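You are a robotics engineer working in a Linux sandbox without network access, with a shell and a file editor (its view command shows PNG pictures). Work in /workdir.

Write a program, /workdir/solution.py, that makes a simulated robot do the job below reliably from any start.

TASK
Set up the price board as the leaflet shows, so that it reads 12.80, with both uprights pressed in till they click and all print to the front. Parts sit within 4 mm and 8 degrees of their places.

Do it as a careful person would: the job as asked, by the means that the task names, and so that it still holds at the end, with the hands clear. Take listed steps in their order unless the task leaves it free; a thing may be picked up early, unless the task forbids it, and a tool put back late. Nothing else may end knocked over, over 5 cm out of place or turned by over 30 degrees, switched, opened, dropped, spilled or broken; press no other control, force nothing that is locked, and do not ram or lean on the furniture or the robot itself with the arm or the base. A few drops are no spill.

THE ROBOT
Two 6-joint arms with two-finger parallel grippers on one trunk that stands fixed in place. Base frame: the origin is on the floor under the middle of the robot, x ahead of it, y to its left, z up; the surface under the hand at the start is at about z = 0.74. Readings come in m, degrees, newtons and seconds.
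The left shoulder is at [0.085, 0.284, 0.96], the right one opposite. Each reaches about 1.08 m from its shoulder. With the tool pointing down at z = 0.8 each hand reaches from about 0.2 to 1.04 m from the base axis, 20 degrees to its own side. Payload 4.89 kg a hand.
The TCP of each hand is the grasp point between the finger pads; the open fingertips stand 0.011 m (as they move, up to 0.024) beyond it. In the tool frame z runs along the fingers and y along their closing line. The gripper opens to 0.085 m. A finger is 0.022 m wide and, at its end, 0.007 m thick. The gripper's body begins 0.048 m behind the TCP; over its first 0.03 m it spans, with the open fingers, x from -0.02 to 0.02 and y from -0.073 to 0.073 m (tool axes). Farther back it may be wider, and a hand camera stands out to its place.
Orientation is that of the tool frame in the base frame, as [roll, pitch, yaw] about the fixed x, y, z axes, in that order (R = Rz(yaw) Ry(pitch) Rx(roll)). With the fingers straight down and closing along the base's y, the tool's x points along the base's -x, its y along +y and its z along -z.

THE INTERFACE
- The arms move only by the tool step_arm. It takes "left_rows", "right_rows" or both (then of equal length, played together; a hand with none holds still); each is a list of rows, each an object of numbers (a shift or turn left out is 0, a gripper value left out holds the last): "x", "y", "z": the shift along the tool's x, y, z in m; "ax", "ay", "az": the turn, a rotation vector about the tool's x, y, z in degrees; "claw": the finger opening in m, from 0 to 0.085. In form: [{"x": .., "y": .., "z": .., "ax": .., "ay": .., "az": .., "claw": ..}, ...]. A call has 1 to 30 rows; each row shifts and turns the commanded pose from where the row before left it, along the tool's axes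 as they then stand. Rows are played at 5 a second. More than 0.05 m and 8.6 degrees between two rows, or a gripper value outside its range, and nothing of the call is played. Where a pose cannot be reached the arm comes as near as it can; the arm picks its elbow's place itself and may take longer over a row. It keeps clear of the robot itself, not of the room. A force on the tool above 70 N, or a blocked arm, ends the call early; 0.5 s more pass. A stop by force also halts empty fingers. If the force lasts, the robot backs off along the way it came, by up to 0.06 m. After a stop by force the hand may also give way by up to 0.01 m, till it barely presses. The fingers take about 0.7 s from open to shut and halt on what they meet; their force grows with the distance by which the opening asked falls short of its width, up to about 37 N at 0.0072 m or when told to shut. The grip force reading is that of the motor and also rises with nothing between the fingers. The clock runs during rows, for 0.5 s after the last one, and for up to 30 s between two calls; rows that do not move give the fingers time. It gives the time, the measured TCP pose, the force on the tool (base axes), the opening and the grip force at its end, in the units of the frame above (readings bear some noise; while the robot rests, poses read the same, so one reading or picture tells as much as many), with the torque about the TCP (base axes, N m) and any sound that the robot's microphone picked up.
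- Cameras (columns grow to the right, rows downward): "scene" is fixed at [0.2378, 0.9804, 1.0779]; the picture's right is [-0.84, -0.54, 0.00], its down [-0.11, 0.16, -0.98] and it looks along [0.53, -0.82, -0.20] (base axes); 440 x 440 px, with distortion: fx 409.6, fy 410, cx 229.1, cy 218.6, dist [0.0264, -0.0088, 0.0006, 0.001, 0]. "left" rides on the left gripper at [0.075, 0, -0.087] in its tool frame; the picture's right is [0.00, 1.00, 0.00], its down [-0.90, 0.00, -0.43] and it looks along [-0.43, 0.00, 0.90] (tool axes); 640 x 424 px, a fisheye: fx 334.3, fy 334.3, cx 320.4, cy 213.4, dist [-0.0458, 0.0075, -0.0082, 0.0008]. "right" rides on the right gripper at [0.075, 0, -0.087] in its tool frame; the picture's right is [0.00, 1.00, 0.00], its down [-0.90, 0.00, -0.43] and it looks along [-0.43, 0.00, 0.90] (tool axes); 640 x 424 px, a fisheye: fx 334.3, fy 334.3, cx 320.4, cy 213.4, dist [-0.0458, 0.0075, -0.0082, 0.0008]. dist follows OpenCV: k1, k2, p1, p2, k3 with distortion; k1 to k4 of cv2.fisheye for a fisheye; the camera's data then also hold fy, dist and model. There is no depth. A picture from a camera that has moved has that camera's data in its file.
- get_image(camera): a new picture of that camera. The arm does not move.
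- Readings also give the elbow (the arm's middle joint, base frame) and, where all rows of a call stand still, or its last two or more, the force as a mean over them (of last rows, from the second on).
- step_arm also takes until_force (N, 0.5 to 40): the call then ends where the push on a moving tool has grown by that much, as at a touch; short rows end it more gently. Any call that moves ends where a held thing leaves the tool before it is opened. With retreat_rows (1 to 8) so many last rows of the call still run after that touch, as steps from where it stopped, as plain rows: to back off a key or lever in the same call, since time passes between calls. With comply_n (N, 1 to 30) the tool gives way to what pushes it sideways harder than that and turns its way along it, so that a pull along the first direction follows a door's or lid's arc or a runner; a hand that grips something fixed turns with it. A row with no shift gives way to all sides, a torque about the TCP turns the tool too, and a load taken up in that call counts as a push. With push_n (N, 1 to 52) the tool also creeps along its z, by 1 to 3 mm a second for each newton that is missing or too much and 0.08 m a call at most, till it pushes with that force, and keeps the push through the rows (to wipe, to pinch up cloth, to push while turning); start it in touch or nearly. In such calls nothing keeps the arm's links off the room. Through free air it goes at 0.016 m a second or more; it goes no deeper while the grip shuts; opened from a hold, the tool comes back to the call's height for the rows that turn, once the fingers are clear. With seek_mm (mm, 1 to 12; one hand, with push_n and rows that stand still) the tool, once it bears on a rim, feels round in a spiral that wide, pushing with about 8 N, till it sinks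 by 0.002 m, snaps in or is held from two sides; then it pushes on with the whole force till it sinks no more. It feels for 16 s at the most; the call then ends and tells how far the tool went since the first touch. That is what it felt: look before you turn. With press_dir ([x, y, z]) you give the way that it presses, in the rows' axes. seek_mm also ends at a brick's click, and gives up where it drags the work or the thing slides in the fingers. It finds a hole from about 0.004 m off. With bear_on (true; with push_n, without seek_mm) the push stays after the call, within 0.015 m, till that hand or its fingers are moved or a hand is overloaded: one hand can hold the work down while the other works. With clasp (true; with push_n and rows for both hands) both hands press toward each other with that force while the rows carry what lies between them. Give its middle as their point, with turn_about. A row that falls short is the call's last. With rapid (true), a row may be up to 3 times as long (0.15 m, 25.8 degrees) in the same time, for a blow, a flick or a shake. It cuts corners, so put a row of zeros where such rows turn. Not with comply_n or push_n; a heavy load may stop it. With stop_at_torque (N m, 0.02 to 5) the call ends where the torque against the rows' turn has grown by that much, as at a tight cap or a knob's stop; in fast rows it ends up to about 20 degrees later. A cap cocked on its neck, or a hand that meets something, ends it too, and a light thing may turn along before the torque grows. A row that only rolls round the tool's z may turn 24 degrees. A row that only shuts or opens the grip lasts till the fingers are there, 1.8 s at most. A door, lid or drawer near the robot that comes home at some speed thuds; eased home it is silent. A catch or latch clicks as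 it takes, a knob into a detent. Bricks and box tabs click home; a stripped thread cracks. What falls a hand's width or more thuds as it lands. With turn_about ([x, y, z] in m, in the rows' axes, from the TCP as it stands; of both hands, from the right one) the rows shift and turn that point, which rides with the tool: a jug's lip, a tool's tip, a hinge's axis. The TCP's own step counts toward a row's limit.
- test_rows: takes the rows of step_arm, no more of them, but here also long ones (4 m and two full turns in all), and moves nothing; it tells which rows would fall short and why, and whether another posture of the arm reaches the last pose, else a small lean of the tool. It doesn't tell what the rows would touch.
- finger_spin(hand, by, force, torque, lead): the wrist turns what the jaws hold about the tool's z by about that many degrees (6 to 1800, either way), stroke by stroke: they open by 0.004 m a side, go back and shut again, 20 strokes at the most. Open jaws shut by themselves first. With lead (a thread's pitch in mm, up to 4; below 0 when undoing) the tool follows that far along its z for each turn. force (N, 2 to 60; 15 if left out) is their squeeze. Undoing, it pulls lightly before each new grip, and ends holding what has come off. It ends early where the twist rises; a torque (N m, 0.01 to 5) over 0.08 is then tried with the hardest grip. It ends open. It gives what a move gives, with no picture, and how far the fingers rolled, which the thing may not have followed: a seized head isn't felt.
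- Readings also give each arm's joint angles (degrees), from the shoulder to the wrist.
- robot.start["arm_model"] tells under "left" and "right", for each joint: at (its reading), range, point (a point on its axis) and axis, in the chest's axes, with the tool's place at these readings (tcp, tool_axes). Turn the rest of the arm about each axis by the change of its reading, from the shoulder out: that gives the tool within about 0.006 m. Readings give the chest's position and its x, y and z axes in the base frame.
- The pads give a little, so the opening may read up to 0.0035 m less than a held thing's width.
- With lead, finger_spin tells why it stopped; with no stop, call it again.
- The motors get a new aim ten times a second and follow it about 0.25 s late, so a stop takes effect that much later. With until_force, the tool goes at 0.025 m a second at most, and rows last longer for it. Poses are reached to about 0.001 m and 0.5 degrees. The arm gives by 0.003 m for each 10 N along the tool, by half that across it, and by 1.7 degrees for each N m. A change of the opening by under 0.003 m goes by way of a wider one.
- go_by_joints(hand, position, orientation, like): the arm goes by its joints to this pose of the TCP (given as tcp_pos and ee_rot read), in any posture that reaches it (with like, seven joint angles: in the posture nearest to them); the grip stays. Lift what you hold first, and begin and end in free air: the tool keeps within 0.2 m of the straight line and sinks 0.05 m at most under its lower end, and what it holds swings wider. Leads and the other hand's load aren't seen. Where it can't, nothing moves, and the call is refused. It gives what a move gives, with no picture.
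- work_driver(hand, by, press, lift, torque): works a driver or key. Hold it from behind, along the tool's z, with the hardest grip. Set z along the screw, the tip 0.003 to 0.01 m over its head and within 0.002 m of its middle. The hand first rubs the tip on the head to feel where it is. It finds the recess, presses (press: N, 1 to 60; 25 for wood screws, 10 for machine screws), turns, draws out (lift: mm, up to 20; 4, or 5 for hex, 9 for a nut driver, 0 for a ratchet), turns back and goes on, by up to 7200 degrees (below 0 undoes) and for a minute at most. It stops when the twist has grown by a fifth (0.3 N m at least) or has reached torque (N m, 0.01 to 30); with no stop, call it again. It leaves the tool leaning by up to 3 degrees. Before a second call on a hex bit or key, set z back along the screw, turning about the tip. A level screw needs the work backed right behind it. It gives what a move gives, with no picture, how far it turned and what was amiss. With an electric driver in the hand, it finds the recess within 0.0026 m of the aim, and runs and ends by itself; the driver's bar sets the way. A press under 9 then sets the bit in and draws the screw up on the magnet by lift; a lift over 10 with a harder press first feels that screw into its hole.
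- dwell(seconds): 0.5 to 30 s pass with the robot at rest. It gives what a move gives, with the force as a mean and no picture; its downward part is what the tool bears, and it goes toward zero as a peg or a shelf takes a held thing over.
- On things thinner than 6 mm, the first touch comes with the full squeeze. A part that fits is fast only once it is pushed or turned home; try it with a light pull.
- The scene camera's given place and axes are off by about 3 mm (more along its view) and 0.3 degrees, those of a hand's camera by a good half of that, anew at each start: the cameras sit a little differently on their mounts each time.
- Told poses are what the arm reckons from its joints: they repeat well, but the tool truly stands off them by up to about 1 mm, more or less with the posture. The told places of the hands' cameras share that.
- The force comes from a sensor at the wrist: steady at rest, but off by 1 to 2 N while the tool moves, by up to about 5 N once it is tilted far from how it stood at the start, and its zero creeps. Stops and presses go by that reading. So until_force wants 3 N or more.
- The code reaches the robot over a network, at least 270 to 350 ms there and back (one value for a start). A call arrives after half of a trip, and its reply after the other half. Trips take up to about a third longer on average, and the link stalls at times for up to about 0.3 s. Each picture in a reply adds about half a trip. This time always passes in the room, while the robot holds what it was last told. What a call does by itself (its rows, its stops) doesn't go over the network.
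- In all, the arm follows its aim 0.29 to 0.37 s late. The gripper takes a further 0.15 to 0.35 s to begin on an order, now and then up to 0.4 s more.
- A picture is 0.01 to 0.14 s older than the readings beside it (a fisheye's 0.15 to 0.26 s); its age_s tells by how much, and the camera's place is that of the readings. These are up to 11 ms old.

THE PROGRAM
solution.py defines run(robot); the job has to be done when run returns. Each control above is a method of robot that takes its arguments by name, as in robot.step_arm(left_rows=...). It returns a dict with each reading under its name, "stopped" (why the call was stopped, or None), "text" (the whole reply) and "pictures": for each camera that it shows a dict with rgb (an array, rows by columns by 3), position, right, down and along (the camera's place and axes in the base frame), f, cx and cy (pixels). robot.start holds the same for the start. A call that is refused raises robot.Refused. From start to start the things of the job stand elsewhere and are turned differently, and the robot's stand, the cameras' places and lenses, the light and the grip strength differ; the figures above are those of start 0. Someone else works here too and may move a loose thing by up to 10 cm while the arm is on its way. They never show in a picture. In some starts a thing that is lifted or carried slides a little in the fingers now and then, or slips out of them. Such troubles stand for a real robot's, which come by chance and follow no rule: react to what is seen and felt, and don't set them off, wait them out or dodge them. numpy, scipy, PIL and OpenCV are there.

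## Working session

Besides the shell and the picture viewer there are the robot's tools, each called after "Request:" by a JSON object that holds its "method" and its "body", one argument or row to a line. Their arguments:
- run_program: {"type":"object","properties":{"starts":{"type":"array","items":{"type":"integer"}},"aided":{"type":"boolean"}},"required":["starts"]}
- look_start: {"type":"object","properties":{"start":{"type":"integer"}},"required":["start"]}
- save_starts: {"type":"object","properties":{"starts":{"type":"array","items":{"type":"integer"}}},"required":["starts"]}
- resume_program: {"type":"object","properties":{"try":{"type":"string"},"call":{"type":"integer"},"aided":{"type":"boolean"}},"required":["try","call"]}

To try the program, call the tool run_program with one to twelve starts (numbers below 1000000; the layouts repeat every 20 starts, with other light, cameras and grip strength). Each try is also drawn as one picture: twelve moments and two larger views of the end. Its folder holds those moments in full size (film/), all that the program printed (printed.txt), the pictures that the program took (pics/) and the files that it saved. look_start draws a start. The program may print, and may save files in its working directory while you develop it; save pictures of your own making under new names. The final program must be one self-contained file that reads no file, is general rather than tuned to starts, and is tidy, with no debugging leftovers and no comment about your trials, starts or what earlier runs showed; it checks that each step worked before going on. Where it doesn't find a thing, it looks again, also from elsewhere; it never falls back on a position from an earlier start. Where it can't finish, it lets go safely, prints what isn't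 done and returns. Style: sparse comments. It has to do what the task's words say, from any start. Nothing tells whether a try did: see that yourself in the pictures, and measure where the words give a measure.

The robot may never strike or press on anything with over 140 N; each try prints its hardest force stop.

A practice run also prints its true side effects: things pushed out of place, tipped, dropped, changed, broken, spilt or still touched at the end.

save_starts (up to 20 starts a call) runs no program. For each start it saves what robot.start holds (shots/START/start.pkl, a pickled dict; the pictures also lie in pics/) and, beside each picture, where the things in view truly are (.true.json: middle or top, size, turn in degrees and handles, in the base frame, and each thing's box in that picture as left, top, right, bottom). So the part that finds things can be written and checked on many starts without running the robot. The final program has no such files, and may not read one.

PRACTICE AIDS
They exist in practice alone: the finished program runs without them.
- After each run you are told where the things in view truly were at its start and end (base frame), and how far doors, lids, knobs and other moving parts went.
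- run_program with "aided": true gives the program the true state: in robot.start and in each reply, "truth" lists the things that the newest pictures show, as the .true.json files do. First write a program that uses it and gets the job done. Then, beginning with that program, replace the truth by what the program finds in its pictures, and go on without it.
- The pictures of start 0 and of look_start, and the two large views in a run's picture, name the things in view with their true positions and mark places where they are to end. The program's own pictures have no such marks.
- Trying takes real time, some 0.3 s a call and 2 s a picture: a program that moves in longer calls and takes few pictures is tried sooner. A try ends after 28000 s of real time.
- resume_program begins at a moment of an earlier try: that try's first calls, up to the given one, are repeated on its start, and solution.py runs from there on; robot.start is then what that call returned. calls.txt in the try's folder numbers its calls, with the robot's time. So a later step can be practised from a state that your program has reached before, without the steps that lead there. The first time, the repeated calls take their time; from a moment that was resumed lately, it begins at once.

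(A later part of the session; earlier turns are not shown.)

```bash
cd /workdir && cat src/j_fit.py src/k_run.py
```

```text
# ---------------------------------------------------------------- fitting the parts

PRICE = '1280'
SEAT = 16
UPRIGHT_TOP = SEAT + 200
HOVER = 12


@dataclasses.dataclass
class Fitting:
    """Where a part goes (mm, in the base's frame), and from where that is watched: (bearing, rise, distance)."""
    part: Thing
    seat: tuple
    mouth: float
    eyes: list
    mates: list = ()
    clicks: bool = False
    clicked: bool = False
    stuck: bool = False
    hand: Hand = None

    @property
    def depth(self):
        return self.mouth - self.seat[2]

    def high(self, grip):
        """The height over the seat at which the part is clear of it, however far it has slid in this grip."""
        return self.depth + 15 + max(sag(grip.pose, np.eye(4), self.part.shape) / MM, 30)


class Fitter:
    def __init__(self, table):
        self.table, self.rig = table, table.rig
        self.finder = Finder(table)
        self.handler = Handler(table, self.finder)

    def learn_prints(self, rack, hand):
        """Notes the print of the plates in a rack."""
        table = self.table
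        for bearing, aim in lattice((0, 15, -15), (-0.02, 0.12)):
            view = table.overlook(hand, apply(rack.pose, (0, aim, 0.04)), (bearing,), 0.2)
            if view is None or not table.confirm(rack, [view]):
                table.locate(rack, hand)
                continue
            for part in [part for part in table.on(rack) if not part.marks]:
                width, thickness, height = part.shape.size / MM
                low = 30 if part is table.star else 16 * (rack is table.figure_rack)
                points = face_points((0, -thickness / 2, (low + height) / 2), (width - 6, 0, height - low - 6))
                points = points[part.shape.distance(points) < MM]
                seen = view.clear(apply(part.pose, points), table.solids(but=[part]))
                if seen.mean() > 0.8:
                    part.marks = [Mark(points[seen], np.array([0, -1, 0]), shades(view, apply(part.pose, points[seen])))]
            if all(part.marks for part in table.on(rack)):
                return
        raise Trouble(f'the {rack.name} could not be seen from near')

    def read_tiles(self):
        """The tiles by their figures."""
        tiles = self.table.tiles
        lines = [np.vstack([np.linspace(a, b, 30) for stroke in strokes for a, b in zip(stroke, stroke[1:])])
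                 for strokes in STROKES.values()]
        scores = np.array([[np.corrcoef(np.exp(-cdist(mark.points[:, ::2] / MM, line).min(1) ** 2 / 12), -mark.shades[:, 1])[0, 1]
                            for mark in (tile.marks[0] for tile in tiles)] for line in lines])
        order = linear_sum_assignment(-scores)[1]
        if scores[range(len(lines)), order].min() < 0.5:
            raise Trouble('the figures could not be read')
        for figure, i in zip(STROKES, order):
            tiles[i].name = f'tile {figure}'
        return {figure: tiles[i] for figure, i in zip(STROKES, order)}

    def fittings(self):
        """The leaflet's steps, in their order."""
        table, tiles = self.table, self.read_tiles()
        low, side = [(25, 25, 230), (40, 30, 230), (10, 20, 250)], [(75, 25, 265), (90, 28, 280), (60, 25, 300)]
        front, near = [(12, 15, 270), (25, 20, 270), (0, 25, 270)], [(20, 22, 230), (35, 25, 230), (5, 25, 250)]
        row = zip([tiles[figure] for figure in PRICE] + [table.unit], SLOTS)
        return [Fitting(tile, (x, STRIP_Y, SEAT), STRIP_TOP, low) for tile, x in row][::-1] \
            + [Fitting(upright, (x, SOCKET_Y, SEAT), SOCKET_TOP, side, clicks=True)
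               for upright, x in zip(table.uprights, (SOCKET_X, -SOCKET_X))] \
            + [Fitting(part, (0, SOCKET_Y, z), UPRIGHT_TOP, front, table.uprights)
               for part, z in ((table.name_panel, 84), (table.offer_panel, 158), (table.rail, UPRIGHT_TOP - 16))] \
            + [Fitting(table.star, (0, SOCKET_Y, UPRIGHT_TOP - 10), UPRIGHT_TOP + 6, near, [table.rail])]

    def seat(self, job):
        """Where the part is to end, going by the parts that it fits into."""
        pose = self.table.base.pose @ at(*job.seat)
        if len(job.mates) == 2:
            ends = sorted(apply(inv(pose), [apply(mate.pose, (0, 0, 0.195)) for mate in job.mates]).tolist())
            middle, way = np.mean(ends, axis=0), np.subtract(ends[1], ends[0])
            return pose @ planar(*middle[:2], np.arctan2(way[1], way[0]) / DEG, 0)
        if job.mates:
            x, y, yaw = flat(inv(pose) @ job.mates[0].pose)
            return pose @ planar(x, y, wrap(yaw, 180), 0)
        return pose

    def twin(self, job, hand, grip):
        """The part's turn about its height, if it has no front, that makes this grip easiest at the seat."""
        ways = [turn()] + [turn(z=180)] * (job.part.shape in MARKS)
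        return min(ways, key=lambda way: strain(hand, self.seat(job) @ way @ grip.pose))

    def merit(self, job, hand, grip):
        """The cost of fitting the part with this grip, and a function that checks that it can be done."""
        if job.part.sightings is not None or grip.width > 2 * job.part.shape.size.min():
            return np.inf, None
        tool = self.seat(job) @ self.twin(job, hand, grip) @ grip.pose
        path = [tool, tool @ at(z=-STANDOFF), tool, at(z=job.high(grip)) @ tool]
        return strain(hand, tool), lambda: self.table.passable(hand, path, 0.001, width=grip.width + 0.014, but=[job.part], arms=False)

    def serves(self, job, hand, grip):
        cost, check = self.merit(job, hand, grip)
        return cost < HANDOVER_COST + 1 and check()

    def eye_pose(self, hand, target, bearing, rise, distance):
        """The tool pose for a look at the target from the board's front, this far round to the hand's own side."""
        bearing = yaw_of(self.table.base.pose) - FACING - bearing * hand.side
        eye = target + turn(y=rise, z=bearing)[:3, :3] @ (-distance * MM, 0, 0)
        return self.rig.viewpoint(hand, eye, target + 0.03 * UP, bearing)

    def watch(self, job, hand, grip=None, choice=0):
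        """Brings the other hand's camera to where it sees the part go in, out of the way of a hand with this grip."""
        table, observer = self.table, self.rig.other(hand)
        target = apply(table.base.pose, np.multiply((*job.seat[:2], job.mouth), MM))
        tools = [self.seat(job) @ at(z=z) @ self.twin(job, hand, grip) @ grip.pose
                 for z in ((job.depth + HOVER, job.high(grip), 0) if grip else ())]
        states = [(tool, hand.reaches(tool)) for tool in tools]
        eyes = job.eyes[choice % len(job.eyes):] + job.eyes[:choice % len(job.eyes)]
        for eye in eyes + lattice((50, 75, 100, 0), (25, 40), (280, 340)):
            goal = self.eye_pose(observer, target, *eye)
            sightline = np.array([(goal @ observer.mount)[:3, 3], target])
            joints = observer.reaches(goal)
            clear = joints is not None and not any(
                gripper_shape(grip.width).hides(*np.split(apply(inv(tool), sightline), 2))[0] for tool in tools[:1])
            for tool, posture in states:
                with hand.supposing(tool, posture):
                    clear = clear and table.room(observer, goal, joints, OPEN) > 0.012
            if clear and apart(goal, observer.aim)[0] < 0.01:
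                return True
            observer.claw = OPEN
            way = clear and table.route(observer, goal)
            if way and not self.rig.go(observer, *way):
                return True
        return False

    def sight(self, job, trust=1.1):
        """Measures the part and what it goes into with both cameras. Tells whether all of them were made out."""
        base = self.table.base
        others = {base: Body(BASE, base.pose, (3, 3, 0.5, 0.1, 0.1, 1))}
        others.update({mate: Body(mate.shape, mate.pose, (0.8, 0.8, 0.7, 0.4, 0.4, 0.7), reach=6) for mate in job.mates})
        views = [self.rig.look(hand) for hand in self.rig.hands]
        return bool(self.handler.measure_part(job.part, views, [job.part.pose, self.seat(job)], others, trust))

    def offset(self, job):
        """The part's bottom corners from the seat's: the greatest way aside, and the heights of its two ends, in mm."""
        half = job.part.shape.size[0] / 2
        ends = np.array([(-half, 0, 0), (half, 0, 0)])
        off = (apply(inv(self.seat(job)) @ job.part.pose, ends) - ends) / MM
        return np.linalg.norm(off[:, :2], axis=1).max(), off[:, 2]

    def engaged(self, job):
        aside, heights = self.offset(job)
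        return aside < 6 and heights.max() < job.depth - 4 and apart(self.seat(job), job.part.pose)[1] < 10

    def bring(self, job, height, force):
        """Moves the held part to this height over its seat. Tells whether something stopped it."""
        hand = job.part.carrier
        goal = self.seat(job) @ at(z=height) @ inv(job.part.offset) @ hand.lag()
        return self.rig.go(hand, goal, step=0.005, spin=2, until_force=force)

    def line_up(self, job, attempt):
        """Carries the held part to just over its seat. Tells whether it is seen there."""
        table, rig, handler, part = self.table, self.rig, self.handler, job.part
        hand = part.carrier
        if not self.watch(job, hand, handler.hold_on(part), attempt):
            raise Trouble('its place cannot be watched')
        part.offset = part.offset @ self.twin(job, hand, handler.hold_on(part))
        table.travel(hand, self.seat(job) @ at(z=job.high(handler.hold_on(part))) @ inv(part.offset))
        if not self.sight(job):
            handler.sight_held(part)
            if not table.confirm(table.base, [rig.look(rig.other(hand))]):
                table.locate(table.base, rig.other(hand))
            return False
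        for _ in range(3 * self.serves(job, hand, handler.hold_on(part))):
            if self.bring(job, job.depth + HOVER, 8):
                rig.go(hand, at(z=20) @ hand.aim)
            if not self.sight(job):
                return False
            aside, heights = self.offset(job)
            if aside < 2 and np.abs(heights - job.depth - HOVER).max() < 4:
                return True
        return False

    def insert(self, job):
        """Lets the part in from just over its seat, and lets go. It stays in the hand if it doesn't enter."""
        rig, hand = self.rig, job.part.carrier
        rig.clicked = False
        stopped = self.bring(job, job.depth + 4, 8)
        for depth in (11, 32)[:1 + (job.depth > 50)]:
            stopped = stopped or self.bring(job, job.depth - depth, 10)
            if not (self.sight(job, 1.4) and self.engaged(job) or rig.clicked):
                rig.go(hand, at(z=depth + 25) @ hand.aim, step=0.01)
                return
        if stopped:
            rig.go(hand, at(z=-self.offset(job)[1].max() - 5) @ hand.aim, step=0.003, until_force=12)
        else:
            self.bring(job, -5, 10)
        if job.clicks and not rig.clicked:
            rig.go(hand, at(z=-12) @ hand.aim, step=0.003, until_force=20)
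        job.clicked, job.stuck, job.hand = job.clicks and rig.clicked, False, hand
        rig.go(hand, at(z=max(hand.force[2], 0) * 0.3) @ hand.aim, settle=1)
        self.handler.release(job.part, self.table.base)

    def press(self, job, hand):
        """Presses on the part's top with the shut fingers, at its higher end."""
        table, rig, part = self.table, self.rig, job.part
        heights = self.offset(job)[1]
        x = np.clip((heights[1] - heights[0]) * 30, -70, 70) * (len(job.mates) == 2)
        top = apply(part.pose, (x * MM, 0, part.shape.bounds[1, 2]))
        tools = [shift(*top) @ turn(z=yaw_of(table.base.pose) + yaw) @ DOWN @ shift(z=-tip_depth(0)) for yaw in (0, 180, 90, -90)]
        table.park(rig.other(hand))
        for tool in sorted(tools, key=lambda tool: apart(tool, hand.aim)[1]):
            if table.passable(hand, [at(z=z) @ tool for z in (-heights.max(), 30)], 0.001, width=0.0, but=[part]):
                table.travel(hand, at(z=30) @ tool, 0.0)
                rig.clicked = False
                rig.go(hand, at(z=-heights.max() - 12) @ tool, step=0.003, until_force=25 if job.clicks else 14)
                job.clicked |= job.clicks and rig.clicked
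                rig.go(hand, at(z=50) @ tool)
                rig.grip(hand, 0.02)
                return

    def finish(self, job):
        """Looks at the part that was let go, and presses it home if need be. Tells whether it sits."""
        part, hand = job.part, job.hand or self.rig.right
        part.pass_to(self.table.base)
        for presses in range(4):
            seen = not presses and self.sight(job) or any(self.watch(job, hand, None, k) and self.sight(job) for k in range(2))
            if not seen or not self.engaged(job):
                part.pass_to(None)
                part.lost = True
                return False
            height = self.offset(job)[1].max()
            if job.clicked or height < (3.5 if presses else 2.8) and (presses or not job.clicks):
                return True
            if presses < 3:
                self.press(job, hand)
        job.stuck = True
        return False

    def fit_part(self, job):
        handler, part = self.handler, job.part
        merit, problem, attempts = functools.partial(self.merit, job), 'it did not go in', itertools.count()
        self.finder.remember(part)
        for _ in range(30):
            hand = handler.holder(part)
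            try:
                if part.lost:
                    self.finder.seek(part, [self.seat(job) @ at(z=z) for z in np.arange(0, job.depth, 55)])
                    handler.recognise(part)
                elif not hand and part.sightings is None and self.engaged(job) and not job.stuck:
                    if self.finish(job):
                        return
                elif not hand:
                    handler.take(part, merit, lambda hand, grip: self.serves(job, hand, grip) and self.watch(job, hand, grip))
                elif part.sightings is not None:
                    handler.inspect(part)
                elif not self.serves(job, hand, handler.hold_on(part)):
                    handler.hand_over(part, merit)
                elif self.line_up(job, next(attempts)):
                    self.insert(job)
            except Dropped:
                handler.lose(part)
            except Trouble as trouble:
                problem = trouble
        raise Trouble(f'the {part.name} is not fitted: {problem}')

    def clear_rail(self):
        """Lays the top rail on the frame rack, out of the base's way."""
        table, handler, rail = self.table, self.handler, self.table.rail
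        home = table.frame_rack.pose @ at(*RAIL_HOME) @ shift(*RAIL.middle)

        def place():
            swing = turn(z=wrap(yaw_of(home) - yaw_of(rail.pose), 180))
            return shift(*home[:3, 3]) @ swing @ shift(*-apply(rail.pose, RAIL.middle)) @ rail.pose

        def merit(hand, grip):
            tool = place() @ grip.pose
            return 0, lambda: table.passable(hand, [at(z=z) @ tool for z in (3, 50)], 0.001, width=0.04, but=[rail], arms=False)

        self.finder.remember(rail)
        for _ in range(6):
            try:
                if not handler.holder(rail):
                    handler.take(rail, merit)
                if handler.holder(rail):
                    handler.lay(rail, place())
                    if not rail.fallen:
                        return table.locate(rail, self.rig.right)
                    return self.finder.seek(rail)
            except Dropped:
                handler.lose(rail)
                self.finder.seek(rail)
        raise Trouble('the top rail could not be moved out of the way')

    def misplaced(self, jobs):
        """Looks at the whole board from the front. Gives the parts that are not seen in their places."""
        table, rig = self.table, self.rig
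        target = apply(table.base.pose, (0, 0, 0.14))
        for hand in rig.hands:
            table.park(hand)
        for hand in rig.hands:
            goals = (self.eye_pose(hand, target, *eye) for eye in lattice((30, 45, 60), (20, 35), (360, 300)))
            hand.claw = OPEN
            rig.go(hand, *next(filter(None, (table.route(hand, goal) for goal in goals)), [hand.aim]))
        bodies = {job.part: Body(job.part.shape, job.part.pose, (1.5,) * 6, reach=4) for job in jobs}
        bodies[table.base] = Body(BASE, table.base.pose, (3, 3, 0.5, 0.1, 0.1, 1))
        table.measure([rig.look(hand) for hand in rig.hands], bodies)
        table.base.pose = bodies[table.base].pose
        for job in jobs:
            job.part.pose = bodies[job.part].pose
        return [job.part for job in jobs
                if bodies[job.part].match < 0.3 or apart(job.part.pose, table.base.pose @ at(*job.seat))[0] > 0.004]

    def let_go(self):
        """Lays whatever is still held on the table behind the board, and takes the hands away."""
        table = self.table
        for part in [part for hand in self.rig.hands for part in table.on(hand)]:
            way = table.middle() + (0.18, 0, 0) - apply(part.pose, part.shape.middle)
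            way[2] = table.z - apply(part.pose, part.shape.skin)[:, 2].min()
            try:
                table.park(self.rig.other(part.carrier))
                self.handler.lay(part, shift(*way) @ part.pose)
            except Dropped:
                self.handler.lose(part)
        table.arrange({hand: table.parking(hand) for hand in self.rig.hands})


# ---------------------------------------------------------------- the job

def place_base(table, fitter):
    mover = BaseMover(table)
    for _ in range(14):
        if mover.in_place():
            return
        if mover.rail_in_the_way():
            fitter.clear_rail()
        else:
            mover.step()
    raise Trouble('the base could not be turned to the front')


def run(robot):
    table = Table(Rig(robot))
    fitter = Fitter(table)
    undone = ['all parts']
    try:
        table.survey()
        place_base(table, fitter)
        fitter.learn_prints(table.figure_rack, table.rig.left)
        fitter.learn_prints(table.frame_rack, table.rig.right)
        jobs = fitter.fittings()
        for i, job in enumerate(jobs):
            undone = [job.part.name for job in jobs[i:]]
            fitter.fit_part(job)
        undone = []
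        undone = [part.name for part in fitter.misplaced(jobs)]
    except (Trouble, robot.Refused) as trouble:
        print('Stopped:', trouble)
    if table.edge is not None:
        try:
            fitter.let_go()
        except (Trouble, robot.Refused) as trouble:
            print('The hands are not clear:', trouble)
    print('Not in place: ' + ', '.join(undone) if undone else 'The price board is set up.')
```

```bash
cd /workdir && cat dev/dbg.py lg.sh ev.sh dev/fk.py dev/fake.py dev/vis.py dev/e8.py dev/ed.py
```

```text
import pickle, time as _time, traceback
np.set_printoptions(precision=1,suppress=True,linewidth=200)
SHOTS=[]; CASES=[]; G={}
def log(*a): print('%4d'%G['rig'].reply['time'] if 'rig' in G else '',*a)
def d6(A,B): return untwist(inv(A)@B)/np.repeat([MM,DEG],3)
def wrapm(cls,name):
    def deco(f):
        old=getattr(cls,name); setattr(cls,name,lambda self,*a,**k:f(old,self,*a,**k))
    return deco
@wrapm(Table,'__init__')
def _(old,self,rig): old(self,rig); G['rig']=rig; G['table']=self
@wrapm(Rig,'look')
def _(old,self,hand,*a,**k):
    v=old(self,hand,*a,**k); t=G['table']; v.no=len(SHOTS)
    for th in self.reply.get('truth',{}).get('things',[]) if isinstance(self.reply.get('truth'),dict) else self.reply.get('truth',[]): G.setdefault('truth',{}).setdefault(th['name'],[]).append((len(SHOTS),th))
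    SHOTS.append(dict(hand=hand.name,rgb=v.rgb.astype(np.uint8),focal=v.focal,centre=v.centre,dist=v.dist,pose=v.pose.copy(),mend=hand.mend.copy(),
       tools={h.name:(h.pose.copy(),h.width) for h in self.hands},joints={h.name:h.joints for h in self.hands},t=self.reply['time'],tag=G.get('tag',''),edge=t.edge,
       things=[(x.name,x.pose if x in t.known() else None,getattr(x.carrier,'name',None)) for x in t.things]))
    return v
@wrapm(Rig,'take')
def _(old,self,reply):
    old(self,reply)
    ex=[l.split('; the commanded')[0] for l in reply['text'].split('\n') if not l.startswith(('left','right','chest','time','truth')) and l.strip() and 'as much as was asked' not in l and 'stops so far' not in l and 'picture' not in l.lower()]
    if ex: log('!!',' | '.join(ex)[:160],[(h.pose[:3,3]/MM).round().tolist()+[round(h.width/MM,1)] for h in self.hands])
def _tinit(self,*a): Exception.__init__(self,*a); log('TROUBLE',*a)
Trouble.__init__=_tinit
@wrapm(Table,'measure')
def _(old,self,views,bodies,*a,**k):
    r=old(self,views,bodies,*a,**k); G.setdefault('meas',[]).append((bodies,[getattr(v,'no',-1) for v in views])); return r
def meas():
    if not G['meas']: return ''
    bs,nos=max(G['meas'],key=lambda m:list(m[0].values())[-1].seen*list(m[0].values())[-1].match)
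    return '#%s '%nos[0]+' '.join('%s %.2f/%d'%(t.name[:2],b.match,b.seen) for t,b in bs.items())
def f1(v): return '['+' '.join('%.1f'%x for x in np.ravel(v))+']'
@wrapm(Thing,'credit')
def _(old,self,body,views):
    G['like']=max([G.get('like',-1)]+[s for s in [likeness(m,v,body.pose) for m in self.marks for v in views] if s is not None]); return old(self,body,views)
@wrapm(Fitter,'sight')
def _(old,self,job,*a,**k):
    G['meas']=[]; G['like']=-1; p=job.part.pose; G['tag']='sight '+job.part.name; r=old(self,job,*a,**k)
    m=d6(p,job.part.pose)
    log('  sight' if r else '  NOSIGHT',meas(),'L%.2f'%G['like'],'MOVED '+f1(m) if np.abs(m).max()>2 else '','at',f1(d6(self.seat(job),job.part.pose))); return r
@wrapm(Fitter,'watch')
def _(old,self,job,hand,*a):
    r=old(self,job,hand,*a)
    if not r: log('  NOWATCH')
    return r
@wrapm(Handler,'sight_held')
def _(old,self,part):
    G['meas']=[]; G['like']=-1; p=part.pose; G['tag']='held '+part.name; old(self,part); log('  held',meas(),'L%.2f'%G['like'],f1(d6(p,part.pose)))
@wrapm(Fitter,'bring')
def _(old,self,job,h,f):
    r=old(self,job,h,f)
    if r or h<0: log('  bring',h,bool(r),f1(d6(self.seat(job),job.part.pose)))
    return r
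@wrapm(Fitter,'fit_part')
def _(old,self,job):
    G['tag']='ref '+job.part.name; G['job']=job; log('PART',job.part.name,'call',G['calls']); save_state(job); old(self,job)
@wrapm(Fitter,'press')
def _(old,self,job,hand): log('  PRESS',self.offset(job)); old(self,job,hand)
@wrapm(Fitter,'misplaced')
def _(old,self,jobs):
    G['meas']=[]; G['tag']='final'; r=old(self,jobs); log('final',meas()); log(f1([apart(j.part.pose,self.table.base.pose@at(*j.seat))[0]/MM for j in jobs])); return r
@wrapm(Handler,'close_on')
def _(old,self,hand,part,grip):
    G['tag']='take '+part.name; r=old(self,hand,part,grip); g=grip.pose
    log('  close',r,hand.name,'w %.1f/%.1f'%(hand.width/MM,grip.width/MM),'feels'*int(grip.feels),'c','xyz'[np.abs(g[:3,1]).argmax()],'d',f1(g[:3,2]),f1(g[:3,3]/MM),'world',f1(hand.pose[:3,2]),'off',f1(d6(part.pose@g,hand.pose)[:3]) if r else ''); return r
@wrapm(Handler,'meet')
def _(old,self,part,visits):
    t0=_time.process_time(); r=old(self,part,visits); log('  meet',len(visits),r,[(h.pose[:3,3]/MM,h.pose[:3,2]) for h in self.rig.hands],'%.0fs'%(_time.process_time()-t0)); return r
@wrapm(Handler,'recognise')
def _(old,self,part):
    if part.sightings is None: return []
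    sc=[[likeness(m,v,p@w) for m in part.marks for v,p in part.sightings] for w in turnings(part.shape)]
    r=old(self,part); log('  recognise',len(r),[[round(float(s),2) for s in row if s is not None] for row in sc]); return r
@wrapm(Finder,'seek')
def _(old,self,part,*a):
    G['tag']='seek '+part.name; case=dict(name=part.name,index=self.table.things.index(part),first=len(SHOTS),before=[v.no for v in self.before],vacated=self.vacated[0],likely=list(a[0]) if a else [],marks=[(m.points,m.normal,m.shades) for m in part.marks],tries=[])
    CASES.append(case); t0=_time.process_time(); old(self,part,*a); case['pose']=part.pose
    log('  found',apply(part.pose,part.shape.middle)/MM,'up',part.pose[2,:3].round(2).tolist(),'%.0fs'%(_time.process_time()-t0))
@wrapm(Finder,'pin_down')
def _(old,self,part,views,region,poses):
    G['meas']=[]; r=old(self,part,views,region,poses); CASES[-1]['tries'].append(([v.no for v in views],poses,r[0].pose)); log('  pin',meas(),'region %.2f %.2f'%(region(poses[:1])[0],region(r[0].pose[None])[0]),apply(r[0].pose,part.shape.middle)/MM); return r
@wrapm(BaseMover,'step')
def _(old,self): log('base',flat(self.base.pose)*[1000,1000,1]); old(self)
def dump(): pickle.dump(SHOTS,open('shots.pkl','wb')); pickle.dump(dict(cases=CASES,states=G.get('states'),truth=G.get('truth'),marks=[[(m.points,m.normal,m.shades) for m in t.marks] for t in G['table'].things]),open('cases.pkl','wb'))
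class Counter:
    def __init__(s,r): s._r=r; G['calls']=0
    def __getattr__(s,n):
        v=getattr(s._r,n)
        if n in ('step_arm','get_image','dwell','go_by_joints','test_rows'):
            def f(*a,**k): G['calls']+=1; return v(*a,**k)
            return f
        return v
def save_state(job):
    t=G['table']
    G.setdefault('states',{})[G['calls']]=dict(job=t.things.index(job.part),edge=t.edge,
      things=[(x.name,x.pose,t.things.index(x.carrier) if x.carrier else None,[(m.points,m.normal,m.shades) for m in x.marks]) for x in t.things],
      hands=[{k:v for k,v in h.__dict__.items()} for h in t.rig.hands])
def load_state(robot,run,call):
    S=pickle.load(open('/workdir/runs/%s/cases.pkl'%run,'rb'))['states'][call]
    rig=Rig.__new__(Rig); rig.robot=robot; rig.reply=dict(robot.start,time=robot.start.get('time',0)); rig.clicked=False; rig.hands=[]
    for d in S['hands']: h=Hand.__new__(Hand); h.__dict__.update(d); rig.hands.append(h)
    rig.left,rig.right=rig.hands; t=Table(rig); t.edge=S['edge']
    for x,(n,p,c,ms) in zip(t.things,S['things']): x.name=n; x.carrier=None; x.offset=p; x.marks=[Mark(*m) for m in ms]
    for x,(n,p,c,ms) in zip(t.things,S['things']): x.pass_to(None if c is None else t.things[c])
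    f=Fitter(t); jobs=f.fittings(); i=[j.part for j in jobs].index(t.things[S['job']])
    return t,f,jobs,i
_run=run
def run(robot):
    robot=Counter(robot)
    try: _run(robot)
    except Exception: print(traceback.format_exc()[-900:])
    dump(); log('cpu %.0f'%_time.process_time())
    print((' '*100+'\n')*22)
#!/bin/sh
# usage: lg.sh run start from to
grep -v '^ *$' /workdir/runs/$1_start$2/printed.txt | sed 's/stops so far: [0-9]*, the hardest at [0-9]* N *|* *//' | grep -v '!! \[\[' | awk -v a=${3:-0} -v b=${4:-99999} '($1+0>=a && $1+0<=b) || $1+0==0' | sed -E 's/ +/ /g; s/\[ /[/g; s/np.float64//g' | cut -c1-${5:-170}
#!/bin/sh
# events only
for d in /workdir/runs/$1_start*; do s=${d##*start}; echo "== $s"; /workdir/lg.sh $1 $s | grep -v -E 'heard: snap|bring -5 True|close True|PART|^ ?[0-9]+ base' | awk '!/ sight/ || /MOVED/' | head -${2:-30}; done
exec(open('/workdir/dev/fake.py').read())
import sys
def fakefit(rig,t):
    f=Fitter(t); f.read_tiles=lambda:dict(zip('871024',t.tiles)); f.sight=lambda *a,**k:True
    t.locate=lambda *a:None
    h=f.handler
    oc=h.close_on
    def close_on(hand,part,grip):
        rig.grip=lambda hh,c:(setattr(hh,'claw',c),setattr(hh,'width',max(c,grip.width) if c==0 else c))
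        g=grip.pose; LOG.append('%s:%s c%s d%s p%s'%(part.name[:6],hand.name[0],np.round(g[:3,1]).astype(int),g[:3,2].round(1),(g[:3,3]/MM).round()))
        return oc(hand,part,grip)
    h.close_on=close_on
    def play(paths,**o):
        for hh,p in paths.items():
            j=hh.joints
            for T in p:
                j=hh.solve(T,j)
                if j is None: raise Exception('unreachable')
            hh.joints=j; hh.pose=hh.aim=p[-1]; hh.width=max(hh.claw,hh.holds)
            rig.rows=getattr(rig,'rows',0)+len(p)
    rig.play=play
    def finish(job): job.part.pose=f.seat(job); return True
    f.finish=finish
    h.sight_held=lambda p:None
    f.finder.remember=lambda part:(f.finder.tour(),setattr(f.finder,'vacated',(part.pose,part.shape)))
    ow=f.watch
    def watch(job,hand,*a):
        r=ow(job,hand,*a); o=rig.other(hand); e=apply(inv(t.base.pose),(o.pose@o.mount)[:3,3])/MM-np.array([*job.seat[:2],job.mouth])
        LOG.append('  watch %s:%s b%.0f r%.0f d%.0f'%(job.part.name[:4],r,np.degrees(np.arctan2(e[0],-e[1])),np.degrees(np.arcsin(e[2]/np.linalg.norm(e))),np.linalg.norm(e))); return r
    f.watch=watch
    return f
LOG=[]
if __name__=='__main__':
  for n in eval(sys.argv[1]):
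    rig,t=world(n); m=BaseMover(t); t0=time.time(); f=fakefit(rig,t); LOG.clear()
    try:
        if m.rail_in_the_way(): f.clear_rail(); t.rail.pose=planar(*flat(t.rail.pose),0.748)
        t.base.pose=planar(*m.stand()[0],0.74)
        jobs=f.fittings()
        for job in jobs: f.fit_part(job)
        f.let_go()
    except Trouble as e: print('TROUBLE',e)
    print(n,'%.1fs'%(time.time()-t0),rig.rows); 
    for l in LOG: 
        k=l.split(':',1)
        if l not in globals().setdefault('SEEN',set()): print('   ',l); SEEN.add(l)
# kinematic stand-in for the robot: planning checks without running the simulator
exec(open('/workdir/dev/vis.py').read())
import time
class FakeRobot:
    def __init__(s,n): s.start=pickle.load(open(f'/workdir/shots/{n%20}/start.pkl','rb'))
def world(n):
    rig=Rig(FakeRobot(n)); t=Table(rig); tr=truth(n)
    t.base.pose=tpose(tr['price board base'][0]); t.figure_rack.pose=tpose(tr['figure rack'][0]); t.rail.pose=tpose(tr['top rail'][0])
    if 'frame rack' in tr: t.frame_rack.pose=tpose(tr['frame rack'][0])
    else:
        P=tpose(tr['name panel'][0])@at(0,-30,-8) if 'name panel' in tr else tpose(tr['offer panel'][0])@at(0,45,-8); t.frame_rack.pose=P
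    t.edge=min(t.figure_rack.pose[0,3],t.frame_rack.pose[0,3])-0.2
    def play(paths,**o):
        for h,p in paths.items():
            j=h.joints
            for T in p:
                j=h.solve(T,j)
                if j is None: raise Exception('unreachable')
            h.joints=j; h.pose=h.aim=p[-1]; h.width=h.claw
            rig.rows=getattr(rig,'rows',0)+len(p)
    rig.play=play; rig.look=lambda h:None; t.confirm=lambda *a:True
    return rig,t
import sys,pickle,json,glob,os
sys.path.insert(0,'/workdir/dev')
from mont import mont,lab
for _f in sorted(glob.glob('/workdir/src/*.py')): exec(compile(open(_f).read(),_f,'exec'))
np.set_printoptions(precision=2,suppress=True,linewidth=170)
MOUNT0=shift(0.075,0,-0.0878); MOUNT0[:3,:3]=np.array([[0,1,0],[-0.9027,0,-0.4302],[-0.4302,0,0.9027]]).T
def mkview(p,width=0.085):
    T=camera_pose(p); tool=T@inv(MOUNT0)
    if 'read' in p:
        h=min(['left','right'],key=lambda h:np.linalg.norm(p['read'][h+'_tcp_pos']-tool[:3,3])); width=p['read'][h+'_width']
    return View(p,screens=[(tool,gripper_shape(width))])
def draw(view,bodies,s=2,crop=None,g=0.7,flip=True,dots=True):
    im=(255*(view.rgb[:,:,::-1]/255)**g).astype(np.uint8); im=cv2.resize(im,None,fx=s,fy=s,interpolation=cv2.INTER_CUBIC)
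    solids=[(b.pose,b.shape) for b in bodies]; al=[]
    for b in bodies:
        if not len(b.shape.edges): continue
        t=Trace(view,b,solids,3)
        if not t.size: continue
        f,w=t.peaks(1.0); al.append(t.uv)
        for uv,n,ff,ww in zip(t.uv,t.normal,f,w):
            d=np.array([n[1],-n[0]])*2
            P=lambda q:tuple(np.round(((q+0.5)*s-0.5)*16).astype(int))
            cv2.line(im,P(uv-d),P(uv+d),(0,255,0) if abs(ff)<1 and ww>0.3 else (255,0,255),1,cv2.LINE_AA,4)
    if crop is True and al:
        al=np.vstack(al); crop=[max(0,al[:,0].min()-15),max(0,al[:,1].min()-15),al[:,0].max()+15,al[:,1].max()+15]
    if crop is not None and crop is not True: im=im[int(crop[1]*s):int(crop[3]*s),int(crop[0]*s):int(crop[2]*s)]
    return np.ascontiguousarray(im[::-1,::-1]) if flip and view.fisheye else im
def truth(s):
    th={}
    for c in ['scene','left','right']:
        for t in json.load(open(f'/workdir/shots/{s%20}/pics/000_{c}.true.json'))['things']:
            th[(t['name'],tuple(t['centre']))]=t
    out={}
    for k,t in th.items(): out.setdefault(k[0],[]).append(t)
    return out
def tpose(t): return planar(t['centre'][0],t['centre'][1],t['yaw'],t['foot_top_z'][0])
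def ortho(view,T,ur,vr,res=0.25,g=0.7,step=10):
    U,V=np.meshgrid(np.arange(ur[0],ur[1],res),np.arange(vr[1],vr[0],-res))
    im=view.sample(view.project(apply(T,np.stack([U,V,0*U],-1)*MM)))[:,:,::-1]
    im=np.ascontiguousarray((255*np.clip(im/255,0,1)**g).astype(np.uint8))
    for u in np.arange(np.ceil(ur[0]/step),ur[1]/step)*step:
        x=int(round((u-ur[0])/res)); cv2.line(im,(x,0),(x,8),(0,255,0)); cv2.putText(im,'%d'%u,(x-10,20),0,0.35,(0,255,0))
    for v in np.arange(np.ceil(vr[0]/step),vr[1]/step)*step:
        y=int(round((vr[1]-v)/res)); cv2.line(im,(0,y),(8,y),(0,255,0)); cv2.putText(im,'%d'%v,(10,y+4),0,0.35,(0,255,0))
    return im
from scipy.optimize import least_squares
def fitdims(build,D,free,groups,laps=3,extra=[],cam=(1.0,0.15),tie=True):
    """groups: list of (views, pose). Fits dims, poses and cameras."""
    D=dict(D); groups=[[v,T] for v,T in groups]
    for lap in range(laps):
        sh=build(D); obs=[]
        for gi,g in enumerate(groups):
            b=Body(sh,g[1],(3,3,0.01,0.01,0.01,1),reach=8 if lap==0 else 2); 
            for v in g[0]:
                if not hasattr(v,'p0'): v.p0=v.pose
                v.pose=v.p0 if lap==0 else v.pose
            fit(g[0],[b],cam); g[1]=b.pose
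            for v in g[0]:
                t=Trace(v,b,[(b.pose,sh)],4)
                if not t.size: continue
                f,w=t.peaks(2.0 if lap==0 else 1.2); obs.append((gi,v,t,f,w))
        def un(x):
            d=dict(D); d.update(zip(free,x[:len(free)])); return d
        n=len(free)
        def res(x):
            s=build(un(x)); r=[]
            for k,(gi,v,t,f,w) in enumerate(obs):
                P=s.edges[t.edge,0]*(1-t.along[:,None])+s.edges[t.edge,1]*t.along[:,None]
                c=x[n+6*k:n+6*k+6]; Tc=v.pose@twist(c*np.repeat([MM,DEG],3))
                r.append(np.sqrt(w)*(((v.project(apply(groups[gi][1],P),Tc)-t.uv)*t.normal).sum(1)-f))
                r.append(0.3*untwist(inv(v.p0)@Tc)/np.repeat([cam[0]*MM,cam[1]*DEG],3))
            return np.concatenate(r+[(x[:n]-[D[k] for k in free])*0.05])
        x=least_squares(res,np.r_[[D[k] for k in free],np.zeros(6*len(obs))],loss='soft_l1',f_scale=0.3,max_nfev=15).x
        D=un(x)
        for k,o in enumerate(obs): o[1].pose=o[1].pose@twist(x[n+6*k:n+6*k+6]*np.repeat([MM,DEG],3))
        r=res(x); print('lap',lap,'med',np.median(np.abs(r[r!=0])).round(3))
    print({k:round(float(D[k]),2) for k in free})
    return D,groups
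def load(run,start='*'):
    f=glob.glob('/workdir/runs/%03d_start%s/shots.pkl'%(run,start))[0]; out=[]
    for s in pickle.load(open(f,'rb')):
        v=View(dict(rgb=s['rgb'],f=s['focal'][0],fy=s['focal'][1],cx=s['centre'][0],cy=s['centre'][1],dist=s['dist'],model='fisheye'),s['pose'],[(T,gripper_shape(w)) for T,w in s['tools'].values()])
        v.s=s; v.tool=s['tools'][s['hand']][0]; v.width=s['tools'][s['hand']][1]; out.append(v)
    return out
def sheet(V,idx,n=3,s=1,g=0.8):
    mont([lab((255*(V[i].rgb[::-1,::-1,::-1]/255)**g).astype(np.uint8),'%d %s'%(i,V[i].s['tag'])) for i in idx],'/workdir/v/a.png',n,s)
def tags(V): print(' '.join('%d%s:%s'%(i,v.s['hand'][0],v.s['tag'].replace(' ','_')) for i,v in enumerate(V) if i==0 or v.s['tag']!=V[i-1].s['tag']))
def _run(robot):
    g=Rig(robot); t=Table(g); t.survey(); h=g.right
    log(flat(t.rail.pose)*[1000,1000,1])
    for k,(lean,roll) in enumerate([(45,0),(35,90),(20,0)]):
        top=apply(t.rail.pose,(0.02,0,0.022))
        tool=shift(*top)@turn(y=-lean)@DOWN@turn(z=roll)@shift(z=-tip_depth(0))
        if h.reaches(at(z=40)@tool) is None: log('no reach',lean); continue
        t.travel(h,at(z=40)@tool,0.0)
        g.go(h,at(z=-5)@tool,step=0.004,until_force=5); log('touch',h.pose[:3,3]/MM,h.force)
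        g.go(h,at(z=-2)@h.aim); log('press',h.force)
        g.go(h,at(x=-15)@h.aim,step=0.005); log('drag',h.force)
        g.go(h,at(x=-15)@h.aim,step=0.005); log('drag',h.force)
        g.go(h,at(z=40,x=-30)@h.aim)
        t.locate(t.rail,h); log(flat(t.rail.pose)*[1000,1000,1])
def rep(p,old,new,count=1):
    p='/workdir/'+p; s=open(p).read()
    assert s.count(old)>=1,('missing',old[:60]); assert count==0 or s.count(old)==count,('many',old[:60],s.count(old))
    open(p,'w').write(s.replace(old,new))
def cut(p,a,b,new):
    p='/workdir/'+p; s=open(p).read(); i=s.index(a); j=s.index(b,i) if b else len(s)
    open(p,'w').write(s[:i]+new+s[j:])
```

Request:
{"method": "run_program", "body": {
  "starts": [2,3,4,5]
}}

```text
start 2: the program ran to its end; ended at 611 s after 246 calls; force stops 0; side effects: none; picture: runs/016_start2/film.png
truly, at the start (base frame, m): price board base middle [0.855, -0.025, 0.764], turned 173.0 degrees; figure one tile middle [0.687, 0.282, 0.783], turned -87.0 degrees; figure two tile middle [0.773, 0.353, 0.783], turned -87.0 degrees; figure eight tile middle [0.679, 0.414, 0.783], turned -87.0 degrees; figure zero tile middle [0.769, 0.419, 0.783], turned -87.0 degrees; unit tile middle [0.866, 0.292, 0.783], turned -87.0 degrees; name panel middle [0.838, -0.271, 0.785], turned -88.0 degrees; offer panel middle [0.763, -0.273, 0.768], turned -88.0 degrees; top rail middle [0.634, -0.266, 0.751], turned 86.0 degrees; star flash middle [0.862, 0.358, 0.795], turned -87.0 degrees; grooved upright middle [0.914, -0.219, 0.85], turned -88.0 degrees; grooved upright middle [0.916, -0.319, 0.85], turned -88.0 degrees; figure seven tile middle [0.683, 0.348, 0.783], turned -87.0 degrees; frame rack middle [0.808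, -0.272, 0.757], turned -88.0 degrees; figure four tile middle [0.777, 0.287, 0.783], turned -87.0 degrees; figure rack middle [0.793, 0.354, 0.752], turned -87.0 degrees
truly, at the end (base frame, m): price board base middle [0.751, 0.064, 0.764], turned -92.0 degrees; figure one tile middle [0.687, 0.282, 0.783], turned -87.0 degrees; figure two tile middle [0.773, 0.353, 0.783], turned -87.0 degrees; figure eight tile middle [0.939, 0.036, 0.742], turned -20.0 degrees; figure zero tile middle [0.71, 0.015, 0.789], turned -92.0 degrees; unit tile middle [0.708, -0.033, 0.789], turned -91.0 degrees; name panel middle [0.838, -0.271, 0.785], turned -88.0 degrees; offer panel middle [0.763, -0.273, 0.768], turned -88.0 degrees; top rail middle [0.634, -0.266, 0.751], turned 86.0 degrees; star flash middle [0.862, 0.358, 0.795], turned -87.0 degrees; grooved upright middle [0.914, -0.219, 0.85], turned -88.0 degrees; grooved upright middle [0.916, -0.319, 0.85], turned -88.0 degrees; figure seven tile middle [0.683, 0.348, 0.783], turned -87.0 degrees
566 TROUBLE the tile 8 is not fitted: the hands cannot meet with the tile 8
 566 FAILED tile 8
Stopped: the tile 8 is not fitted: the hands cannot meet with the tile 8
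Not in place: tile 8, tile 2, tile 1, upright, upright, name panel, offer panel, top rail, star
 611 cpu 303

start 3: the program ran to its end; ended at 1568 s after 764 calls; force stops 0; side effects: none; picture: runs/016_start3/film.png
truly, at the start (base frame, m): price board base middle [0.837, 0.035, 0.764], turned -140.0 degrees; figure one tile middle [0.688, 0.255, 0.783], turned -85.0 degrees; figure two tile middle [0.772, 0.328, 0.783], turned -85.0 degrees; figure eight tile middle [0.677, 0.386, 0.783], turned -85.0 degrees; figure zero tile middle [0.767, 0.394, 0.783], turned -85.0 degrees; unit tile middle [0.867, 0.27, 0.783], turned -85.0 degrees; name panel middle [0.851, -0.285, 0.785], turned -82.0 degrees; offer panel middle [0.777, -0.295, 0.768], turned -82.0 degrees; top rail middle [0.714, -0.304, 0.759], turned -82.0 degrees; star flash middle [0.861, 0.335, 0.795], turned -85.0 degrees; grooved upright middle [0.92, -0.225, 0.85], turned -82.0 degrees; grooved upright middle [0.934, -0.324, 0.85], turned -82.0 degrees; figure seven tile middle [0.683, 0.32, 0.783], turned -85.0 degrees; figure four tile middle [0.778, 0.262, 0.783], turned -85.0 degrees; figure rack middle [0.792, 0.33, 0.752], turned -85.0 degrees
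truly, at the end (base frame, m): price board base middle [0.757, 0.034, 0.764], turned -92.0 degrees; figure one tile middle [0.721, 0.133, 0.789], turned -92.0 degrees; figure two tile middle [0.719, 0.087, 0.789], turned -92.0 degrees; figure eight tile middle [0.717, 0.032, 0.789], turned -93.0 degrees; figure zero tile middle [0.716, -0.015, 0.789], turned -92.0 degrees; unit tile middle [0.713, -0.062, 0.789], turned -92.0 degrees; name panel middle [0.851, -0.285, 0.785], turned -82.0 degrees; offer panel middle [0.777, -0.295, 0.768], turned -82.0 degrees; top rail middle [0.714, -0.304, 0.759], turned -82.0 degrees; star flash middle [0.861, 0.335, 0.795], turned -85.0 degrees; grooved upright middle [0.788, -0.079, 0.856], turned -92.0 degrees; grooved upright middle [0.851, 0.023, 0.758], turned 88.0 degrees; figure seven tile middle [0.681, 0.32, 0.783], turned -85.0 degrees
0.0]
1546 TROUBLE the upright is not fitted: it cannot be seen which way the upright is turned
1546 FAILED upright
Stopped: the upright is not fitted: it cannot be seen which way the upright is turned
Not in place: upright, name panel, offer panel, top rail, star
1567 cpu 219

start 4: the program ran to its end; ended at 1164 s after 539 calls; force stops 0; side effects: sign name is still touched; picture: runs/016_start4/film.png
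truly, at the start (base frame, m): price board base middle [0.935, 0.018, 0.764], turned 169.0 degrees; figure one tile middle [0.561, 0.273, 0.783], turned -90.0 degrees; figure two tile middle [0.651, 0.339, 0.783], turned -90.0 degrees; figure eight tile middle [0.561, 0.405, 0.783], turned -90.0 degrees; figure zero tile middle [0.651, 0.405, 0.783], turned -90.0 degrees; unit tile middle [0.741, 0.273, 0.783], turned -90.0 degrees; name panel middle [0.748, -0.261, 0.785], turned -101.0 degrees; offer panel middle [0.674, -0.247, 0.768], turned -101.0 degrees; top rail middle [0.612, -0.235, 0.759], turned -101.0 degrees; star flash middle [0.74, 0.339, 0.795], turned -90.0 degrees; grooved upright middle [0.833, -0.226, 0.85], turned -101.0 degrees; grooved upright middle [0.814, -0.324, 0.85], turned -101.0 degrees; figure seven tile middle [0.561, 0.339, 0.783], turned -90.0 degrees; figure four tile middle [0.651, 0.273, 0.783], turned -90.0 degrees; figure rack middle [0.671, 0.339, 0.752], turned -90.0 degrees; frame rack middle [0.718, -0.255, 0.757], turned -101.0 degrees
truly, at the end (base frame, m): price board base middle [0.672, 0.074, 0.764], turned -92.0 degrees; figure one tile middle [0.636, 0.173, 0.789], turned -93.0 degrees; figure two tile middle [0.634, 0.127, 0.789], turned -92.0 degrees; figure eight tile middle [0.632, 0.071, 0.789], turned -92.0 degrees; figure zero tile middle [0.63, 0.025, 0.789], turned -92.0 degrees; unit tile middle [0.628, -0.022, 0.789], turned -92.0 degrees; name panel middle [0.772, -0.169, 0.806], turned -94.0 degrees; offer panel middle [0.674, -0.247, 0.768], turned -101.0 degrees; top rail middle [0.612, -0.235, 0.759], turned -101.0 degrees; star flash middle [0.741, 0.339, 0.795], turned -90.0 degrees;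 grooved upright middle [0.702, -0.039, 0.856], turned -92.0 degrees; grooved upright middle [0.711, 0.185, 0.856], turned 88.0 degrees; frame rack middle [0.718, -0.255, 0.757], turned -101.0 degrees; figure seven tile middle [0.561, 0.339, 0.783], turned -90.0 degrees; figure four tile middle [0.651, 0.273, 0.783], turned -90.0 degrees; figure rack middle [0.671, 0.339, 0.752], turned -90.0 degrees
nel
1164 FAILED name panel
Stopped: the name panel is not fitted: the hands cannot meet with the name panel
1164 TROUBLE no clear way for the right hand
The hands are not clear: no clear way for the right hand
Not in place: name panel, offer panel, top rail, star
1164 cpu 507

start 5: the program ran to its end; ended at 7 s after 6 calls; force stops 0; side effects: none; picture: runs/016_start5/film.png
truly, at the start (base frame, m): price board base middle [0.611, 0.126, 0.764], turned -177.0 degrees; figure one tile middle [0.526, 0.276, 0.783], turned -94.0 degrees; figure two tile middle [0.621, 0.335, 0.783], turned -94.0 degrees; figure eight tile middle [0.536, 0.408, 0.783], turned -94.0 degrees; figure zero tile middle [0.626, 0.401, 0.783], turned -94.0 degrees; unit tile middle [0.705, 0.263, 0.783], turned -94.0 degrees; name panel middle [0.682, -0.276, 0.785], turned -92.0 degrees; offer panel middle [0.607, -0.273, 0.768], turned -92.0 degrees; top rail middle [0.544, -0.271, 0.759], turned -92.0 degrees; star flash middle [0.71, 0.328, 0.795], turned -94.0 degrees; grooved upright middle [0.761, -0.23, 0.85], turned -92.0 degrees; grooved upright middle [0.757, -0.329, 0.85], turned -92.0 degrees; frame rack middle [0.652, -0.275, 0.757], turned -92.0 degrees; figure seven tile middle [0.531, 0.342, 0.783], turned -94.0 degrees; figure four tile middle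 [0.616, 0.269, 0.783], turned -94.0 degrees; figure rack middle [0.641, 0.334, 0.752], turned -94.0 degrees
truly, at the end (base frame, m): price board base middle [0.611, 0.126, 0.764], turned -177.0 degrees; figure one tile middle [0.526, 0.276, 0.783], turned -94.0 degrees; figure two tile middle [0.621, 0.335, 0.783], turned -94.0 degrees; figure eight tile middle [0.536, 0.408, 0.783], turned -94.0 degrees; figure zero tile middle [0.626, 0.401, 0.783], turned -94.0 degrees; unit tile middle [0.705, 0.263, 0.783], turned -94.0 degrees; name panel middle [0.682, -0.276, 0.785], turned -92.0 degrees; offer panel middle [0.607, -0.273, 0.768], turned -92.0 degrees; top rail middle [0.544, -0.271, 0.759], turned -92.0 degrees; star flash middle [0.71, 0.328, 0.795], turned -94.0 degrees; grooved upright middle [0.761, -0.23, 0.85], turned -92.0 degrees; grooved upright middle [0.757, -0.329, 0.85], turned -92.0 degrees; figure four tile middle [0.616, 0.269, 0.783], turned -94.0 degrees; price board leaflet middle [0.969, 0.334, 0.873], turned -74.0 degrees; frame rack middle [0.652, -0.275, 0.757], turned -92.0 degrees; figure rack middle [0.641, 0.334, 0.752], turned -94.0 degrees
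g=casting)
           ~~~~~~~~~~~~~~~^^^^^^^^^^^^^^^^^^^^^^^^^^^^^^^^^^^^^^^
ValueError: all the input array dimensions except for the concatenation axis must match exactly, but along dimension 1, the array at index 0 has size 3 and the array at index 1 has size 0

   6 cpu 3
```

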